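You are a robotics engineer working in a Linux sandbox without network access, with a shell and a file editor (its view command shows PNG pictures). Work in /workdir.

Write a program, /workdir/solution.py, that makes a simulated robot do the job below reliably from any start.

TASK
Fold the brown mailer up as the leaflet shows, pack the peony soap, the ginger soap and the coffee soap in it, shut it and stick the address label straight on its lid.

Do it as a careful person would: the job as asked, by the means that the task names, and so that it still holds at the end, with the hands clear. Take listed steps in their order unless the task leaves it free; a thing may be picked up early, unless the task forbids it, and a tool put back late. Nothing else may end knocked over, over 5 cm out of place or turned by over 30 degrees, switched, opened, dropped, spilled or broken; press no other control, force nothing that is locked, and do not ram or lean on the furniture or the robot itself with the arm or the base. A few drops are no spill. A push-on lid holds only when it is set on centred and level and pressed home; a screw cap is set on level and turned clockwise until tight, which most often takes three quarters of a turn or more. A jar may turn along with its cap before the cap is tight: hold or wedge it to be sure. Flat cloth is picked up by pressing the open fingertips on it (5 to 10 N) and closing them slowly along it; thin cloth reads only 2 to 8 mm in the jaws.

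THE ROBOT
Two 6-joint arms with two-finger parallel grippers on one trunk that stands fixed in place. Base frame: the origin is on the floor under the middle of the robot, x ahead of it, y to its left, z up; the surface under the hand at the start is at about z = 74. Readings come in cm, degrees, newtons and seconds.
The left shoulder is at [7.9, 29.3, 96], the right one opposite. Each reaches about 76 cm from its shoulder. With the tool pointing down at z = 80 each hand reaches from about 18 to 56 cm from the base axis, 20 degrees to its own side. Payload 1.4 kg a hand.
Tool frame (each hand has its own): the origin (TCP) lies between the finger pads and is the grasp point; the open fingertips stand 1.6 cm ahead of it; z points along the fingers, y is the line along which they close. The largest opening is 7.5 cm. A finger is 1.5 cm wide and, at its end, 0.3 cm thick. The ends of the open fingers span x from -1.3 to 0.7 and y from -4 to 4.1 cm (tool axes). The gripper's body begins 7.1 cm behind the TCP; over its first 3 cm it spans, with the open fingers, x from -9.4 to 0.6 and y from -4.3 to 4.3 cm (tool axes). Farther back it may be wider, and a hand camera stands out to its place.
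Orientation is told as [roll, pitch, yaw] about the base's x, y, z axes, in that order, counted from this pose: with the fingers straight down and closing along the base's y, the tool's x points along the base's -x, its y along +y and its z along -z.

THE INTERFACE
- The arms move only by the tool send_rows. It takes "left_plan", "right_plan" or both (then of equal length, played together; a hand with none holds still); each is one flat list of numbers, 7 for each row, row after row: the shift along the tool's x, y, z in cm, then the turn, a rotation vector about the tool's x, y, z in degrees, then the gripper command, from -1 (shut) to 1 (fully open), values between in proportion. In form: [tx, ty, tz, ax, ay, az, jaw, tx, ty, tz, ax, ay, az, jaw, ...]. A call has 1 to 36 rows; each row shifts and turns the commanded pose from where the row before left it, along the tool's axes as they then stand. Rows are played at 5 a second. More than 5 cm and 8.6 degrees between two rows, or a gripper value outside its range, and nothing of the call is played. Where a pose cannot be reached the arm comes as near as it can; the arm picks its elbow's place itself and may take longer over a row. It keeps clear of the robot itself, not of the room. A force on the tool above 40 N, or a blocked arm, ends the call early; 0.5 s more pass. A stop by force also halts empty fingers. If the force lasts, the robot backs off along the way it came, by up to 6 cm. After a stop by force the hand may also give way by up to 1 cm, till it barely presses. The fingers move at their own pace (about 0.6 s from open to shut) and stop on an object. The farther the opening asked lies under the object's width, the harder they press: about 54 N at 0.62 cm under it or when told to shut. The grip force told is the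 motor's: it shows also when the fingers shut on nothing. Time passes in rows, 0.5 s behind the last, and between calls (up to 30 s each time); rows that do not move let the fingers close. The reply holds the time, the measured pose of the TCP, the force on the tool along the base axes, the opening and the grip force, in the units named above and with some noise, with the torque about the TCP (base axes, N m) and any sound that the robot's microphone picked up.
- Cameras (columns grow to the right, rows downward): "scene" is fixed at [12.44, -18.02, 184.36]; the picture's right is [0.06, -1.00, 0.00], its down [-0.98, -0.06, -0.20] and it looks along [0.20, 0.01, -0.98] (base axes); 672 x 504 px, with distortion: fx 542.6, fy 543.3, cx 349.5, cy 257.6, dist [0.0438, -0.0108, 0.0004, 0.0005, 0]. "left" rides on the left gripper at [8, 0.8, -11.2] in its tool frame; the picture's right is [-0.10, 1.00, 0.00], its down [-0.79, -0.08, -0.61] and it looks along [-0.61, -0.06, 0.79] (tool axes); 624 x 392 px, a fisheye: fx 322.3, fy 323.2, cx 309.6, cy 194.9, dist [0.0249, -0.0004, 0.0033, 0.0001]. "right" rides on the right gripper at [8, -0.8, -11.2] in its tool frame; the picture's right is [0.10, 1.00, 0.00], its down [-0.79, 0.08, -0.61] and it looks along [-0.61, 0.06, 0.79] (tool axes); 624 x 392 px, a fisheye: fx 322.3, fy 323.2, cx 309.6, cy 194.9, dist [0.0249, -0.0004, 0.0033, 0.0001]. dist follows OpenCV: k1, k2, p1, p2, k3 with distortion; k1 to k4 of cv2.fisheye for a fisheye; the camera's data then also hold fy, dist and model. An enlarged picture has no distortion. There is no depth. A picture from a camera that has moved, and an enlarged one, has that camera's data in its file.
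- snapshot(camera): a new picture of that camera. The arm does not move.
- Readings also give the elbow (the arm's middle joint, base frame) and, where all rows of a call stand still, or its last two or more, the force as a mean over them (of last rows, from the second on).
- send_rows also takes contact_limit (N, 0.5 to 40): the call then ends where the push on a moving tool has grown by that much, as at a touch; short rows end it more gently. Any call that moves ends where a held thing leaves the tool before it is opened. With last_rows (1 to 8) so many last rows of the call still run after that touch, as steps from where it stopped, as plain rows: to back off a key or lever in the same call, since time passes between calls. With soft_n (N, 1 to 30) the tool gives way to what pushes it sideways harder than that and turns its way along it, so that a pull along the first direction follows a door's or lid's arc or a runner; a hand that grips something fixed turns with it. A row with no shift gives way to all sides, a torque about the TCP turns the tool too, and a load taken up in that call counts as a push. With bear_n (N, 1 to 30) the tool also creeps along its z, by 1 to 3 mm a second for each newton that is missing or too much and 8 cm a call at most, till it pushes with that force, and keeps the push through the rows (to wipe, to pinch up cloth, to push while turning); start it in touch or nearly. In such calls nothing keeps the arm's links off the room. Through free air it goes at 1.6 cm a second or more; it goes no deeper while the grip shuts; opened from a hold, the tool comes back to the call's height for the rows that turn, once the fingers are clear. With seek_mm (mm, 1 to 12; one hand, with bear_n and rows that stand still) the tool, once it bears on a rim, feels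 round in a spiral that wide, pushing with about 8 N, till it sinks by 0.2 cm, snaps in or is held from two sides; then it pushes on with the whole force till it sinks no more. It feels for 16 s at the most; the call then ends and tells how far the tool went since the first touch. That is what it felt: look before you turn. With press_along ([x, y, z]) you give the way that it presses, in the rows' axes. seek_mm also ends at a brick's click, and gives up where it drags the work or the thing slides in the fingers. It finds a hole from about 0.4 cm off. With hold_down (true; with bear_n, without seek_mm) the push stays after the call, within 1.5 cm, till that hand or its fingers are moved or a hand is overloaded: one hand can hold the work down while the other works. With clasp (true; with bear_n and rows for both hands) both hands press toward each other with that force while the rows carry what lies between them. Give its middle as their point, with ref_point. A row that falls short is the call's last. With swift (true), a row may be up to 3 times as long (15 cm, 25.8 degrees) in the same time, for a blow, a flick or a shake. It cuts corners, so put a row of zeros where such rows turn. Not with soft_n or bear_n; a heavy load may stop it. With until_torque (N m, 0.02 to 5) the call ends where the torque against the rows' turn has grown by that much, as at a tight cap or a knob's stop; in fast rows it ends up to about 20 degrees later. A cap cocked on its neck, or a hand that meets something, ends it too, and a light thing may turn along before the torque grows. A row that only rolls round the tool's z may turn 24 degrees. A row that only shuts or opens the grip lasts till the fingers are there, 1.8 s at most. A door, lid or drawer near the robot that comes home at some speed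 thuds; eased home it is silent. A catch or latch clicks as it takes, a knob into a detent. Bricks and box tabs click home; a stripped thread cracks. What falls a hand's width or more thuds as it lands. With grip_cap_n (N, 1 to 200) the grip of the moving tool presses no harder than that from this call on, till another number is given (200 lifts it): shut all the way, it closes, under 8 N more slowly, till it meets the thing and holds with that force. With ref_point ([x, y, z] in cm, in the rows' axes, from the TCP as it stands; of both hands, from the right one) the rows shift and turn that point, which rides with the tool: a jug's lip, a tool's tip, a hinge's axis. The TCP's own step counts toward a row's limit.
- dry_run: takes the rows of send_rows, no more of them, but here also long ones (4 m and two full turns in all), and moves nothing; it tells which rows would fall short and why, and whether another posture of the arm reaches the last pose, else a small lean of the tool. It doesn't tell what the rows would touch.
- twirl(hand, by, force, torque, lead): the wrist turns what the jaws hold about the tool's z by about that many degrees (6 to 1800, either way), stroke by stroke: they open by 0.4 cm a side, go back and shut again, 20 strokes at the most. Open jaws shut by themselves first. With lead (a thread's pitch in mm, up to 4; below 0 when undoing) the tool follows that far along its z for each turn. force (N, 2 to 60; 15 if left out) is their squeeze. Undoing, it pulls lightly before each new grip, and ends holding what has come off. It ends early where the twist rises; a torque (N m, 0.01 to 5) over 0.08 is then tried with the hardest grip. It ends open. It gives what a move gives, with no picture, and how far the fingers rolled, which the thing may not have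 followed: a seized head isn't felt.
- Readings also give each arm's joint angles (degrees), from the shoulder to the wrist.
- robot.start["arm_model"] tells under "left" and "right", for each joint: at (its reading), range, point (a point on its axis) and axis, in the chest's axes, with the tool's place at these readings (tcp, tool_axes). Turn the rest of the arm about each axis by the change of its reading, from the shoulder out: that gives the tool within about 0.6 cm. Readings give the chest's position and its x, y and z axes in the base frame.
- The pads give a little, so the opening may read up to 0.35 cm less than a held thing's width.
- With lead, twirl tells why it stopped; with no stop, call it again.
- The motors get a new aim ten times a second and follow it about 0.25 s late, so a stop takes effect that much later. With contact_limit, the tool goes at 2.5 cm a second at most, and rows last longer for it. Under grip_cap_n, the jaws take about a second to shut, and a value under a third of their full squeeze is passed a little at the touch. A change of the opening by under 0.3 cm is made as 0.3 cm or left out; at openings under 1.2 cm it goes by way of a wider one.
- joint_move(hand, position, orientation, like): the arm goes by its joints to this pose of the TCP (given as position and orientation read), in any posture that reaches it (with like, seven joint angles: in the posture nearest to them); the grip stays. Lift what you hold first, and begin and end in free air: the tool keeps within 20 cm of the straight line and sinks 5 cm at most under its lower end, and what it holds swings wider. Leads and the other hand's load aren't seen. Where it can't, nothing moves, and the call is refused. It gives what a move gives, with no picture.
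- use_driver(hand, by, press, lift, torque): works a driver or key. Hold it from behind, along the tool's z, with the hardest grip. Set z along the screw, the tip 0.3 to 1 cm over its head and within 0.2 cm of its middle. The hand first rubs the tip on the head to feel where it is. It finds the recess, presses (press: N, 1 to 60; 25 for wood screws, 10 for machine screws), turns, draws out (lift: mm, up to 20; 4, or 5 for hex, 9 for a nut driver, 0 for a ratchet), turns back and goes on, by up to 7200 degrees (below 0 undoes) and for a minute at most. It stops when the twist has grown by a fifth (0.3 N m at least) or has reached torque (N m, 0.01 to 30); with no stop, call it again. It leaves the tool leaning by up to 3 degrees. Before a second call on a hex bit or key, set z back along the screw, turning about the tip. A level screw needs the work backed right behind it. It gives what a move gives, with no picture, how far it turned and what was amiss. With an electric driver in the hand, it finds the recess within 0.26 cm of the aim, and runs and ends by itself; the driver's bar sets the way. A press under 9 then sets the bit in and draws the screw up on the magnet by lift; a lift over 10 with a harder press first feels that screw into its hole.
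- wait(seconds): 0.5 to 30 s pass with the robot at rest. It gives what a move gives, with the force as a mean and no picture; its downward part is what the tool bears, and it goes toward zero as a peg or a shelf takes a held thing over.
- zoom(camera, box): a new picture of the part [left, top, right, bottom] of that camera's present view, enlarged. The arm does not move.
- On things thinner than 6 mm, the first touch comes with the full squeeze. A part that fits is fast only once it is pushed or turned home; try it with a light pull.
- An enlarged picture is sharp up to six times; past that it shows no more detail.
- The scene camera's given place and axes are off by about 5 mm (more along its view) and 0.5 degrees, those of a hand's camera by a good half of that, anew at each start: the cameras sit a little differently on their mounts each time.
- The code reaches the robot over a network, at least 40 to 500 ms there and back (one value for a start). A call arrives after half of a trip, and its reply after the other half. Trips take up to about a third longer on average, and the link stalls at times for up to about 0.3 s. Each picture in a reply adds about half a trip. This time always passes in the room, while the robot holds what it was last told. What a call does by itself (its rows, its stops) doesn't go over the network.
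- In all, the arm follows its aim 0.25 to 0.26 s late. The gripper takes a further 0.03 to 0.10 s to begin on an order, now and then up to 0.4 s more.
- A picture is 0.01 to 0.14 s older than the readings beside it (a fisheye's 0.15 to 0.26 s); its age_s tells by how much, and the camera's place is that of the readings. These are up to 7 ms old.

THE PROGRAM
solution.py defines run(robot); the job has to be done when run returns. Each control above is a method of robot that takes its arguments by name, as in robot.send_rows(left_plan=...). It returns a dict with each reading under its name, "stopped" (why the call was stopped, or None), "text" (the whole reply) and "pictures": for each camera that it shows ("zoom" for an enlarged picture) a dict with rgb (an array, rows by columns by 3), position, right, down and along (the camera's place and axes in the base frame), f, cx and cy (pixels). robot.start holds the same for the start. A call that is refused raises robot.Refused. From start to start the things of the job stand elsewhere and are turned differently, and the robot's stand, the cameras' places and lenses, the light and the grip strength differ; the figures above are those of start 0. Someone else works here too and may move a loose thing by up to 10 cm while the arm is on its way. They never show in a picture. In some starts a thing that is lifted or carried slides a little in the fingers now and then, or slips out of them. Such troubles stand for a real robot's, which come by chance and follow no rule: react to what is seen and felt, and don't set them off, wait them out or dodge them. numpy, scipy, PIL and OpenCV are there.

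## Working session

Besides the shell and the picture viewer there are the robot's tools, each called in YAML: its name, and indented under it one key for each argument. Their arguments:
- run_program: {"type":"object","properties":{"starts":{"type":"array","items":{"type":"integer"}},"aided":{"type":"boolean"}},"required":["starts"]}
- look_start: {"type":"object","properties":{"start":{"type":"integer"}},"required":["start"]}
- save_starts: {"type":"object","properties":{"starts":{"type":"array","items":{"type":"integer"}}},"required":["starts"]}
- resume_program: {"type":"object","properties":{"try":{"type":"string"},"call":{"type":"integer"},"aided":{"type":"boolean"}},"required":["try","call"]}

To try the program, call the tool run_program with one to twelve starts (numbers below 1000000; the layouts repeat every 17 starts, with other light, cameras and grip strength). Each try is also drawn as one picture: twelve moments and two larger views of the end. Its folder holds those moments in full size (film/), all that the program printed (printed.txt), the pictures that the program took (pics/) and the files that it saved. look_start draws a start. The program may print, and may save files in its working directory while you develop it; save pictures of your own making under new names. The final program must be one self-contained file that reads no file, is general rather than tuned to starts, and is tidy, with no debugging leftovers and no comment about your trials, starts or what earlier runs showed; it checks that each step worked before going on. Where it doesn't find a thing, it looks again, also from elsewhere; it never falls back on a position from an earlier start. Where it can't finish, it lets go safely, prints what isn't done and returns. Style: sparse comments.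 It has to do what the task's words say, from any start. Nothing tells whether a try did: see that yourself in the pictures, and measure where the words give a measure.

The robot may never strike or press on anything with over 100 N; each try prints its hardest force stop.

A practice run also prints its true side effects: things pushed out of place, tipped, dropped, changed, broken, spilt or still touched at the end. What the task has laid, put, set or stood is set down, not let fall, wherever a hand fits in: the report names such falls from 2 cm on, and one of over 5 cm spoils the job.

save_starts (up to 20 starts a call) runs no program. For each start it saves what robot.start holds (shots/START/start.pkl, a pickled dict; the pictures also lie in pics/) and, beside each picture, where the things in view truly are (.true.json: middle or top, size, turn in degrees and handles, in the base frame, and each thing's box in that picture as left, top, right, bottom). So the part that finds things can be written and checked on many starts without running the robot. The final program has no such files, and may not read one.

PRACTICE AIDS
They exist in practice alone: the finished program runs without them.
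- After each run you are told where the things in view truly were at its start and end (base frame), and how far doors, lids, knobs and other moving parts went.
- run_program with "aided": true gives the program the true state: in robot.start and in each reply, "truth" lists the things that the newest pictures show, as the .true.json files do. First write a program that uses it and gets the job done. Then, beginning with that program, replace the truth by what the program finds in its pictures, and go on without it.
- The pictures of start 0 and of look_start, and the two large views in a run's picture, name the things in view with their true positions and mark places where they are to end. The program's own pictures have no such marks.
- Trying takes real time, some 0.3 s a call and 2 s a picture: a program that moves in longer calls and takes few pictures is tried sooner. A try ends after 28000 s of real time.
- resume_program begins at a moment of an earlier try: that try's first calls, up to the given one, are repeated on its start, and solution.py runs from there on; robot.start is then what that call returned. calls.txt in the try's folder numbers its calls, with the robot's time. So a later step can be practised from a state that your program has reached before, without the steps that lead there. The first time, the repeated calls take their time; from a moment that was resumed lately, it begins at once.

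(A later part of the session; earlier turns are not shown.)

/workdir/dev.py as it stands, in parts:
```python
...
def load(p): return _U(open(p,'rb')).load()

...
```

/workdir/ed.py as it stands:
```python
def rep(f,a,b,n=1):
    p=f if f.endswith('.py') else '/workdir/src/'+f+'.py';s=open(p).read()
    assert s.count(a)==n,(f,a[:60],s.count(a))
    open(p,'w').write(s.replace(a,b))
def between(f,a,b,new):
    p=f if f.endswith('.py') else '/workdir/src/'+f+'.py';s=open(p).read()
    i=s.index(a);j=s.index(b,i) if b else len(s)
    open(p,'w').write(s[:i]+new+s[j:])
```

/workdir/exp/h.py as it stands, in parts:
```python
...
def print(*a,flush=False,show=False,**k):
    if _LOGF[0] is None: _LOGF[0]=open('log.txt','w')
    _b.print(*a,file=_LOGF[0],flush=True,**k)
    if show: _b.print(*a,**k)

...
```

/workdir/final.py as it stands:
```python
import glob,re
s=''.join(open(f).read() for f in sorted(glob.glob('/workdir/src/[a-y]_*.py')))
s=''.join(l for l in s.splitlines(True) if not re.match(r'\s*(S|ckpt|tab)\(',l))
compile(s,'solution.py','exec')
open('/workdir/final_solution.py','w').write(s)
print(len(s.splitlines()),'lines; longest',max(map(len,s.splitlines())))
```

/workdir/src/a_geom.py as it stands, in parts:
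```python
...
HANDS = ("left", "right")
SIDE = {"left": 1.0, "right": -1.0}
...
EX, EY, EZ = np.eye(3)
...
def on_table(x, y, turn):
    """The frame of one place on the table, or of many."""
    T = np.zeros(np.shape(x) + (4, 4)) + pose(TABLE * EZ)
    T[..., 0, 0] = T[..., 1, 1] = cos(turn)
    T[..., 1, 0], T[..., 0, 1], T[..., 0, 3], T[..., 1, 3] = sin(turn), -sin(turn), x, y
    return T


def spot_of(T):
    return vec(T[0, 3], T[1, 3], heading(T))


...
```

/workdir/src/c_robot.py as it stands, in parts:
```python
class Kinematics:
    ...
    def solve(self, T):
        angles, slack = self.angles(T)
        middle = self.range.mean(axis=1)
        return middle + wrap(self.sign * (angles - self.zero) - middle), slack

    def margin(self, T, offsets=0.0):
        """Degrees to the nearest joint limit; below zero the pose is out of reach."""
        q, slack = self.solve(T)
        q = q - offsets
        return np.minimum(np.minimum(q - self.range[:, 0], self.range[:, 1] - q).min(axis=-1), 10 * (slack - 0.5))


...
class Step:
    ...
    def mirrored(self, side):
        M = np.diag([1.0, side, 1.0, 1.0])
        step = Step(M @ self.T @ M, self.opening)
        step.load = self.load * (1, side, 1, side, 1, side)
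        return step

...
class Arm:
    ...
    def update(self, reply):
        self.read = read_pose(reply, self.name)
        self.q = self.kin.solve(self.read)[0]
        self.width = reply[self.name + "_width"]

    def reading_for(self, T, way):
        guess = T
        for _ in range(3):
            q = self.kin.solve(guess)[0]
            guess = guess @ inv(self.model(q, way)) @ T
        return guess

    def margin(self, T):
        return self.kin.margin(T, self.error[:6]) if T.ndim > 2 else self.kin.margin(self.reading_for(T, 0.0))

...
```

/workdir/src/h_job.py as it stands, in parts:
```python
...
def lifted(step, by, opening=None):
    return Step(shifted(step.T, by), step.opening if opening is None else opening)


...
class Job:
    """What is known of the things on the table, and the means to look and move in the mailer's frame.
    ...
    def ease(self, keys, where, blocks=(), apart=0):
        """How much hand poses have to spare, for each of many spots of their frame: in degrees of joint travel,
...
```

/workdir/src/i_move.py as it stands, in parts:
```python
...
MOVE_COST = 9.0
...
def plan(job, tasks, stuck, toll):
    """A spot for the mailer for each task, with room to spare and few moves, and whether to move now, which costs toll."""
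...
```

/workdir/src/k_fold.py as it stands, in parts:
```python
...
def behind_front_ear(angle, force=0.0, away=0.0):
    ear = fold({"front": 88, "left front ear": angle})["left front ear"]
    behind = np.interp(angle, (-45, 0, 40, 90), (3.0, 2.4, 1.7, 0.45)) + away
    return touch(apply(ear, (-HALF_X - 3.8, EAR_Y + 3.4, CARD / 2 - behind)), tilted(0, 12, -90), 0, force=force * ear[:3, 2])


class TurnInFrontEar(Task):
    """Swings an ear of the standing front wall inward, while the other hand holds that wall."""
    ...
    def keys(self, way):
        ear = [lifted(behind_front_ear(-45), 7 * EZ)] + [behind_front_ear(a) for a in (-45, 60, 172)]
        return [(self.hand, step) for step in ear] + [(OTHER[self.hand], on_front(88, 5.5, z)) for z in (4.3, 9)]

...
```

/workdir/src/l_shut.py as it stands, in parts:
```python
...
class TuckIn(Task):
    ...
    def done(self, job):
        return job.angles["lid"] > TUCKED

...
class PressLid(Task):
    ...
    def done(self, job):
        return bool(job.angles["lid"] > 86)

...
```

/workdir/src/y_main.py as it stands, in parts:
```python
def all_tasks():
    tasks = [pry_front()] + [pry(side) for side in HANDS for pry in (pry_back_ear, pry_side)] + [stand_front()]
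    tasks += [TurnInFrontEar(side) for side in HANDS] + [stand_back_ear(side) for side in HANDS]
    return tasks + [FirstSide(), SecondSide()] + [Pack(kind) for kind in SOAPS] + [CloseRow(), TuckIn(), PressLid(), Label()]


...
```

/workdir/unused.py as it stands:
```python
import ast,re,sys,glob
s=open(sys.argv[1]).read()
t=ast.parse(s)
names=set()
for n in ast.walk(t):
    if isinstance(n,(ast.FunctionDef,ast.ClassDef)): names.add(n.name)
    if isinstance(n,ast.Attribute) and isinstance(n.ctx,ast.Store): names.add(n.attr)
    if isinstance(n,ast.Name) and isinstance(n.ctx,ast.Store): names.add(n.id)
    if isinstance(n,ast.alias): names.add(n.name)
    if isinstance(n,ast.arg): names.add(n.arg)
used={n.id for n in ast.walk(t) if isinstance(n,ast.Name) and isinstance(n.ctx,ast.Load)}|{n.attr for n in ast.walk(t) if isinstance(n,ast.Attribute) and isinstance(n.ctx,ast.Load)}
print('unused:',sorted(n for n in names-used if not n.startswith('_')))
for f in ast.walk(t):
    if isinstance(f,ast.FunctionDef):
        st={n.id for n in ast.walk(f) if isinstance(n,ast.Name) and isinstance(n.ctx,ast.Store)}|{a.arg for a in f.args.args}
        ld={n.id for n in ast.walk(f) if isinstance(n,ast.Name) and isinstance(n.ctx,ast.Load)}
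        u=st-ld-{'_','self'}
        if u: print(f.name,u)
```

```bash
cd /workdir; ls runs/*/ck_*.pkl | awk -F/ '{print $2}' | uniq -c; ls /tmp/*.pkl shots | tr '\n' ' '; cat > /tmp/b.py <<'E'
import glob
src=''.join(open(f).read() for f in sorted(glob.glob('/workdir/src/[a-y]_*.py')))
exec(src); exec(open('/workdir/dev.py').read())
def S(*a,**k): pass
np.set_printoptions(precision=1,suppress=True,linewidth=200)
def J_of(p):
    J=Job.__new__(Job);d,tt=load(p);J.__dict__.update(d);return J
J=J_of('/workdir/runs/103_start82/ck_183.pkl')
for spot in (spot_of(J.place),(44.4,13.55,10.8),(44.9,11.8,12),(44.7,13.8,-7.3),(42,8,0),(39,1,0)):
    print(np.array(spot))
    for hand in HANDS:
        P=on_table(*spot);A=J.arms[hand]
        Ts=np.array([P@behind_front_ear(a).mirrored(SIDE[hand]).T for a in (-45,0,30,60,75,90,105,120,150,172)])
        Tl=np.array([P@lifted(behind_front_ear(85,away=.8),5*EZ).mirrored(SIDE[hand]).T])
        Ts=np.vstack([Ts,Tl])
        print('  ',hand,'margin',A.margin(Ts),'exact',np.array([A.margin(T) for T in Ts]),'\n        elbow',np.array([A.kin.solve(A.reading_for(T,0.))[0][2] for T in Ts]))
print(J.arms['right'].error[:18], J.arms['right'].kin.range)
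E
python3 /tmp/b.py
```

```text
      1 019_start7
      1 020_start7
      1 021_start7
      1 023_start7
      2 025_start10
      1 026_start10
      3 027_start10
      4 028_start10
      1 031_start10
      3 032_start10
      2 033_start10
      3 034_start10
      2 036_start10
      2 037_start10
      4 038_start10
      1 041_start10
      1 044_start10
      1 045_start10
      4 049_start10
      1 053_start10
      4 059_start10
      1 060_start10
      1 061_start10
      1 062_start10
      2 063_start10
      3 065_start10
      3 066_start10
      1 067_start10
      1 068_start10
      1 069_start10
      1 070_start10
      2 071_start10
      3 072_start10
      1 074_start0
     18 074_start1
     15 074_start10
     12 074_start4
      1 077_start1
      2 081_start1
      1 082_start1
      2 084_start1
      2 084_start3
      2 084_start6
      2 084_start7
      3 085_start1
     15 086_start0
     23 086_start3
     23 086_start4
     15 086_start6
     25 087_start0
     22 087_start1
     22 087_start4
     22 087_start6
     14 088_start12
      1 088_start14
     22 088_start2
     22 088_start5
     22 089_start12
     12 089_start14
     22 089_start7
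     22 089_start8
     25 091_start10
     23 091_start11
     18 091_start14
     23 091_start9
     23 093_start13
     23 093_start14
     22 093_start15
     25 093_start16
     23 095_start17
     22 095_start21
     22 095_start23
     25 095_start31
     14 096_start19
     22 096_start20
     22 096_start22
     25 096_start24
     24 096_start27
     23 096_start28
     23 096_start32
     23 096_start48
     23 097_start18
     24 097_start19
     25 097_start24
     23 097_start25
     23 097_start26
     24 097_start29
     24 097_start30
     24 097_start33
     24 097_start34
     24 097_start36
     24 097_start39
     24 097_start44
     13 103_start82
     12 103_start99
/tmp/D.pkl /tmp/j65.pkl /tmp/j67.pkl /tmp/kinds.pkl /tmp/meas_096_start19.pkl /tmp/meas_096_start20.pkl /tmp/meas_096_start22.pkl /tmp/meas_096_start24.pkl /tmp/meas_096_start27.pkl /tmp/meas_096_start28.pkl /tmp/meas_096_start32.pkl /tmp/meas_096_start48.pkl /tmp/sv_098_start52.pkl /tmp/sv_098_start53.pkl /tmp/sv_098_start54.pkl /tmp/sv_098_start55.pkl /tmp/sv_098_start56.pkl /tmp/sv_098_start57.pkl /tmp/sv_098_start58.pkl /tmp/sv_098_start59.pkl /tmp/sv_098_start60.pkl /tmp/sv_098_start61.pkl /tmp/sv_098_start62.pkl /tmp/sv_098_start63.pkl /tmp/sv_099_start64.pkl /tmp/sv_099_start65.pkl /tmp/sv_099_start66.pkl /tmp/sv_099_start67.pkl /tmp/sv_099_start68.pkl /tmp/sv_099_start69.pkl /tmp/sv_099_start70.pkl /tmp/sv_099_start71.pkl /tmp/sv_099_start73.pkl /tmp/sv_099_start74.pkl /tmp/x.pkl  shots: 0 1 10 11 12 13 14 15 16 2 3 4 5 52 53 54 55 56 57 58 59 6 60 61 62 63 64 65 66 67 68 69 7 70 71 72 73 74 8 9 [44.7 13.7 11.7]
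   left margin [49.6 53.5 55.2 52.6 51.8 51.4 51.5 51.8 53.2 54.7 41.7] exact [47.5 51.4 55.7 53.1 52.4 52.1 52.1 52.5 53.9 55.4 42.2] 
        elbow [127.5 123.6 117.1 110.3 107.7 106.1 105.5 105.6 107.7 110.5 102.9]
   right margin [39.3 36.8 31.5 21.4 11.1  3.8  0.5 -0.6  3.6 11.7 -0.4] exact [ 38.8  36.3  30.8  14.8   4.6  -2.6  -7.3 -10.9  -3.    4.8  -8.3] 
        elbow [75.8 72.5 61.8 45.7 35.9 24.8 13.8 13.8 23.9 36.2 13.8]
[44.4 13.6 10.8]
   left margin [49.4 53.4 55.1 52.5 51.7 51.4 51.4 51.7 53.2 54.7 41.6] exact [47.3 51.4 55.6 53.  52.3 52.  52.1 52.4 53.9 55.4 42.1] 
        elbow [127.7 123.6 117.1 110.3 107.8 106.2 105.7 105.8 108.  110.8 103.1]
   right margin [40.5 38.1 33.2 26.5 16.9  9.5  6.1  4.8  8.7 16.6  5.3] exact [40.1 37.7 32.5 20.8 10.4  2.9 -0.4 -1.7  2.   9.7 -0.6] 
        elbow [77.9 75.  65.  50.1 41.8 33.9 29.  26.7 32.7 41.2 28.8]
[44.9 11.8 12. ]
   left margin [50.3 53.6 56.  53.3 52.4 51.9 51.9 52.1 53.4 54.9 42.3] exact [48.2 51.5 56.5 53.9 53.  52.6 52.6 52.8 54.2 55.7 42.8] 
        elbow [126.8 123.5 117.2 110.2 107.5 105.7 105.  104.9 106.7 109.4 102.8]
   right margin [40.4 37.6 32.5 26.  17.9 11.   8.1  7.3 12.2 20.7  6.2] exact [40.1 37.2 31.9 21.4 11.5  4.6  1.7  0.9  5.5 13.8  0.5] 
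        elbow [79.4 75.6 65.2 50.6 42.8 35.9 32.2 31.1 37.  44.8 30.5]
[44.7 13.8 -7.3]
   left margin [50.8 46.5 42.9 40.2 39.6 39.7 40.1 40.8 43.1 45.1 30.3] exact [51.4 47.1 43.5 40.9 40.4 40.5 40.9 41.7 44.  46.  31.1] 
        elbow [113.5 105.6  97.6  90.9  89.   88.5  88.9  90.   94.1  98.1  84. ]
   right margin [48.6 49.1 46.2 41.6 39.2 36.9 35.6 34.7 34.4 35.6 30.1] exact [48.2 48.9 46.  41.1 38.5 36.1 34.6 33.6 31.8 34.5 29.4] 
        elbow [87.2 90.4 85.1 75.3 69.7 64.5 61.2 58.8 57.3 59.4 64. ]
[42  8  0]
   left margin [52.1 56.3 53.2 50.5 49.7 49.4 49.5 49.9 51.4 53.  39.9] exact [49.8 54.4 53.8 51.2 50.5 50.2 50.3 50.7 52.3 53.9 40.5] 
        elbow [125.2 120.6 113.8 107.  104.5 103.  102.6 102.8 105.2 108.2  99.7]
   right margin [53.3 52.1 48.9 45.  43.2 41.9 41.3 41.1 41.8 43.2 34. ] exact [53.5 52.3 49.  44.9 43.1 41.7 41.  40.7 41.4 42.9 33.9] 
        elbow [103.5 103.3  97.1  88.4  84.1  80.6  78.8  77.7  78.3  80.8  79.1]
[39  1  0]
   left margin [50.4 52.5 57.7 54.9 53.9 53.3 53.1 53.3 54.4 55.7 43.8] exact [48.  50.2 56.2 55.7 54.8 54.2 54.1 54.2 55.4 56.7 44.5] 
        elbow [127.  124.8 118.8 111.8 108.9 106.8 105.8 105.5 106.8 109.1 104.1]
   right margin [52.6 54.2 54.3 51.3 50.2 49.4 49.2 49.3 50.3 51.6 40.2] exact [53.3 54.8 54.9 51.7 50.5 49.7 49.4 49.5 50.5 51.8 40.6] 
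        elbow [121.7 120.2 114.2 106.8 103.6 101.1 100.   99.5 100.5 102.8  99. ]
[ 0.1  0.9  1.1 -2.  -1.5  2.1 -0.2 -0.7 -0.5 -0.1 -0.2 -0.2 -0.3 -0.5  0.2 -0.2  0.1 -0.1] [[-148.  173.]
 [ -88.  118.]
 [   2.  175.]
 [ -88.   88.]
 [   2.  178.]
 [-118.  118.]]
```

```bash
cd /workdir; python3 - <<'E'
from ed import rep
import inspect
p='src/k_fold.py'
s=open(p).read()
a="""        ear = [lifted(behind_front_ear(-45), 7 * EZ)] + [behind_front_ear(a) for a in (-45, 60, 172)]
"""
b="""        # The swing needs a bent elbow even at its farthest, or the finger rides over the ear.
        farthest = lifted(behind_front_ear(110), 2 * EX)
        ear = [lifted(behind_front_ear(-45), 7 * EZ), farthest] + [behind_front_ear(a) for a in (-45, 60, 172)]
"""
assert s.count(a)==1
open(p,'w').write(s.replace(a,b))
E
cat > /tmp/c.py <<'E'
import glob,sys,re
src=''.join(open(f).read() for f in sorted(glob.glob('/workdir/src/[a-y]_*.py')))
exec(src); exec(open('/workdir/dev.py').read())
def S(*a,**k): pass
np.set_printoptions(precision=1,suppress=True,linewidth=200)
new=TurnInFrontEar.keys
def old(self,way):
    k=new(self,way);return k[:1]+k[2:]
runs=sys.argv[1:]
for r in runs:
    log=open(f'/workdir/runs/{r}/log.txt').read()
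    m=re.search(r'== call (\d+) [^\n]*\n(?:(?!== call)[^\n]*\n)*?\* the right front ear',log)
    J=Job.__new__(Job);d,tt=load(f'/workdir/runs/{r}/ck_{m.group(1)}.pkl');J.__dict__.update(d)
    here=spot_of(J.place);out=[]
    for k in (old,new):
        TurnInFrontEar.keys=k
        out.append([round(float(TurnInFrontEar(h).ease(J,here[None]).max())) for h in HANDS])
    print(r,int(r.split('start')[1])%17,here,out,flush=True)
E
ls -la --time-style=full-iso runs/102_*/printed.txt runs/103_*/printed.txt | cut -c30-; (timeout 200 python3 /tmp/c.py $(cd runs; ls -d 097_* 096_start{20,22,27,28,32,48} 095_start{17,21,23,31} 093_start{13,14,15,16} 091_start{9,10,11} 103_*))
```

```text
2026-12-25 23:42:56.405844123 +0000 runs/102_start76/printed.txt
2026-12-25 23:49:38.810969595 +0000 runs/102_start77/printed.txt
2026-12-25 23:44:28.047325820 +0000 runs/102_start78/printed.txt
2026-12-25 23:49:25.739298485 +0000 runs/102_start79/printed.txt
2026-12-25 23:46:49.489293407 +0000 runs/102_start80/printed.txt
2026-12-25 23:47:12.894970058 +0000 runs/102_start81/printed.txt
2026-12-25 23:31:29.215653116 +0000 runs/102_start82/printed.txt
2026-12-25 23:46:56.463954095 +0000 runs/102_start83/printed.txt
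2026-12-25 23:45:34.687969265 +0000 runs/102_start84/printed.txt
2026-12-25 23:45:04.296746387 +0000 runs/102_start89/printed.txt
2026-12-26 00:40:06.774321509 +0000 runs/103_start82/printed.txt
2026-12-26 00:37:50.966315016 +0000 runs/103_start99/printed.txt
091_start10 10 [39.5 -0.5 -1.3] [[14, 14], [14, 14]]
091_start11 11 [39.6 10.3 -3.4] [[14, 14], [14, 14]]
091_start9 9 [40.4  8.2 -9.6] [[13, 10], [13, 10]]
093_start13 13 [40.5  2.9 -6.4] [[14, 14], [14, 14]]
093_start14 14 [44.6 12.  14.8] [[10, 10], [10, -17]]
093_start15 15 [ 41.    8.3 -10.6] [[13, 12], [13, 12]]
093_start16 16 [40.7  2.2 -0.7] [[14, 14], [14, 14]]
095_start17 0 [40.3 -2.4 -1.5] [[14, 14], [14, 14]]
095_start21 4 [42.   7.5 -7.3] [[14, 14], [14, 14]]
095_start23 6 [ 41.4   6.2 -13.6] [[12, 11], [12, 11]]
095_start31 14 [42.6 16.7  3.6] [[14, 14], [14, 3]]
096_start20 3 [ 39.8   9.5 -10. ] [[13, 7], [13, 7]]
096_start22 5 [39.  10.5  1.7] [[14, 14], [14, 14]]
096_start27 10 [39.3  0.3 -3.7] [[14, 12], [14, 12]]
096_start28 11 [39.5  8.8 -1.7] [[14, 14], [14, 14]]
096_start32 15 [41.4 10.  -4.7] [[14, 14], [14, 14]]
096_start48 14 [44.5 13.6 -5.9] [[11, 12], [11, 12]]
097_start18 1 [40.   0.5  1.9] [[14, 14], [14, 14]]
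097_start19 2 [39.7 11.9 -6.1] [[13, 11], [13, 11]]
097_start24 7 [42.3  7.1 -6. ] [[14, 14], [14, 14]]
097_start25 8 [ 41.    5.8 -10.7] [[14, 12], [14, 12]]
097_start26 9 [ 41.2   8.4 -10.6] [[12, 13], [12, 13]]
097_start29 12 [39.1  0.1 -4.6] [[14, 10], [14, 10]]
097_start30 13 [41.2  7.  -5.6] [[14, 14], [14, 14]]
097_start33 16 [40.3  7.9 -1.3] [[14, 14], [14, 14]]
097_start34 0 [40.4 -0.6 -0.7] [[14, 14], [14, 14]]
097_start36 2 [39.1 11.8 -8.2] [[12, 6], [12, 6]]
097_start39 5 [39.3 10.8  1.1] [[14, 14], [14, 14]]
097_start44 10 [39.5 -0.6 -3.5] [[14, 14], [14, 14]]
103_start82 14 [44.7 13.7 11.7] [[13, 12], [13, -18]]
103_start99 14 [44.7 13.8 -7.3] [[10, 11], [10, 11]]
```

```bash
cd /workdir; cat > /tmp/d.py <<'E'
import glob,sys,re
src=''.join(open(f).read() for f in sorted(glob.glob('/workdir/src/[a-y]_*.py')))
exec(src); exec(open('/workdir/dev.py').read())
def S(*a,**k): pass
np.set_printoptions(precision=1,suppress=True,linewidth=200)
new=TurnInFrontEar.keys
def old(self,way):
    k=new(self,way);return k[:1]+k[2:]
for r in sys.argv[1:]:
    log=open(f'/workdir/runs/{r}/log.txt').read()
    m=re.search(r'== call (\d+) [^\n]*\n(?:(?!== call)[^\n]*\n)*?\* the front would not',log)
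    J=Job.__new__(Job);d,tt=load(f'/workdir/runs/{r}/ck_{m.group(1)}.pkl');J.__dict__.update(d)
    tasks=[t for t in all_tasks() if not t.done(J)]
    for k in (old,new):
        TurnInFrontEar.keys=k
        for t in tasks:
            if isinstance(t,TurnInFrontEar): t.mapped=None
        for stuck in (set(),{'coffee'}):
            pl,mv=plan(J,tasks,stuck,MOVE_COST)
            print(r,k.__name__,stuck,[(tuple(map(float,p)),round(float(t.ease(J,p[None]).max()))) for p,t in zip(pl[:6],tasks)],flush=True)
E
timeout 250 python3 /tmp/d.py 103_start82 093_start14 > /tmp/d1.txt & timeout 250 python3 /tmp/d.py 103_start99 095_start31 > /tmp/d2.txt; wait; cat /tmp/d1.txt /tmp/d2.txt
```

```text
103_start82 old set() [((43.5, 14.0, 0.0), 14), ((43.5, 14.0, 0.0), 14), ((43.5, 14.0, 0.0), 14), ((43.5, 14.0, 0.0), 14), ((43.5, 14.0, 0.0), 14), ((42.0, 8.0, -15.0), 3)]
103_start82 old {'coffee'} [((45.0, 10.0, 20.0), 6), ((45.0, 10.0, 20.0), 8), ((45.0, 10.0, 20.0), 8), ((45.0, 10.0, 20.0), 6), ((45.0, 10.0, 20.0), 6), ((42.0, 6.0, -15.0), 2)]
103_start82 keys set() [((43.5, 14.0, 0.0), 14), ((43.5, 14.0, 0.0), 14), ((43.5, 14.0, 0.0), 14), ((43.5, 14.0, 0.0), 14), ((43.5, 14.0, 0.0), 14), ((42.0, 8.0, -15.0), 3)]
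103_start82 keys {'coffee'} [((45.0, 10.0, 20.0), 6), ((45.0, 10.0, 20.0), 8), ((46.5, 10.0, -25.0), 13), ((46.5, 10.0, -25.0), 5), ((46.5, 10.0, -25.0), 10), ((42.0, 6.0, -15.0), 2)]
103_start99 old set() [((43.5, 14.0, 0.0), 14), ((43.5, 14.0, 0.0), 13), ((43.5, 14.0, 0.0), 14), ((43.5, 14.0, 0.0), 14), ((43.5, 14.0, 0.0), 14), ((42.0, 8.0, -15.0), 3)]
103_start99 old {'coffee'} [((45.0, 8.0, -25.0), 4), ((48.0, 8.0, 25.0), 14), ((46.5, 10.0, -25.0), 13), ((46.5, 10.0, -25.0), 5), ((46.5, 10.0, -25.0), 10), ((42.0, 6.0, -15.0), 1)]
103_start99 keys set() [((43.5, 14.0, 0.0), 14), ((43.5, 14.0, 0.0), 13), ((43.5, 14.0, 0.0), 14), ((43.5, 14.0, 0.0), 14), ((43.5, 14.0, 0.0), 14), ((42.0, 8.0, -15.0), 3)]
103_start99 keys {'coffee'} [((45.0, 8.0, -25.0), 4), ((48.0, 8.0, 25.0), 14), ((46.5, 10.0, -25.0), 13), ((46.5, 10.0, -25.0), 5), ((46.5, 10.0, -25.0), 10), ((42.0, 6.0, -15.0), 1)]
Traceback (most recent call last):
  File "/tmp/d.py", line 13, in <module>
    tasks=[t for t in all_tasks() if not t.done(J)]
                                         ~~~~~~^^^
  File "<string>", line 1948, in done
AttributeError: 'Job' object has no attribute 'in_row'
Traceback (most recent call last):
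  File "/tmp/d.py", line 13, in <module>
    tasks=[t for t in all_tasks() if not t.done(J)]
                                         ~~~~~~^^^
  File "<string>", line 1948, in done
AttributeError: 'Job' object has no attribute 'in_row'
```

```bash
cd /workdir; python3 final.py; python3 unused.py final_solution.py; cp final_solution.py solution.py; rm -f resume.txt; mkdir -p src_0048; cp src/*.py final_solution.py src_0048/; diff src_2315/final_solution.py solution.py; grep -n "open(\|pickle\|truth\|traceback" solution.py
```

```text
2791 lines; longest 130
unused: ['numpy', 'run']
keys {'way'}
attempt {'way'}
keys {'way'}
attempt {'way'}
keys {'way'}
attempt {'way'}
keys {'way'}
attempt {'way'}
way {'spot'}
2164c2164,2166
<         ear = [lifted(behind_front_ear(-45), 7 * EZ)] + [behind_front_ear(a) for a in (-45, 60, 172)]
---
>         # The swing needs a bent elbow even at its farthest, or the finger rides over the ear.
>         farthest = lifted(behind_front_ear(110), 2 * EX)
>         ear = [lifted(behind_front_ear(-45), 7 * EZ), farthest] + [behind_front_ear(a) for a in (-45, 60, 172)]
```

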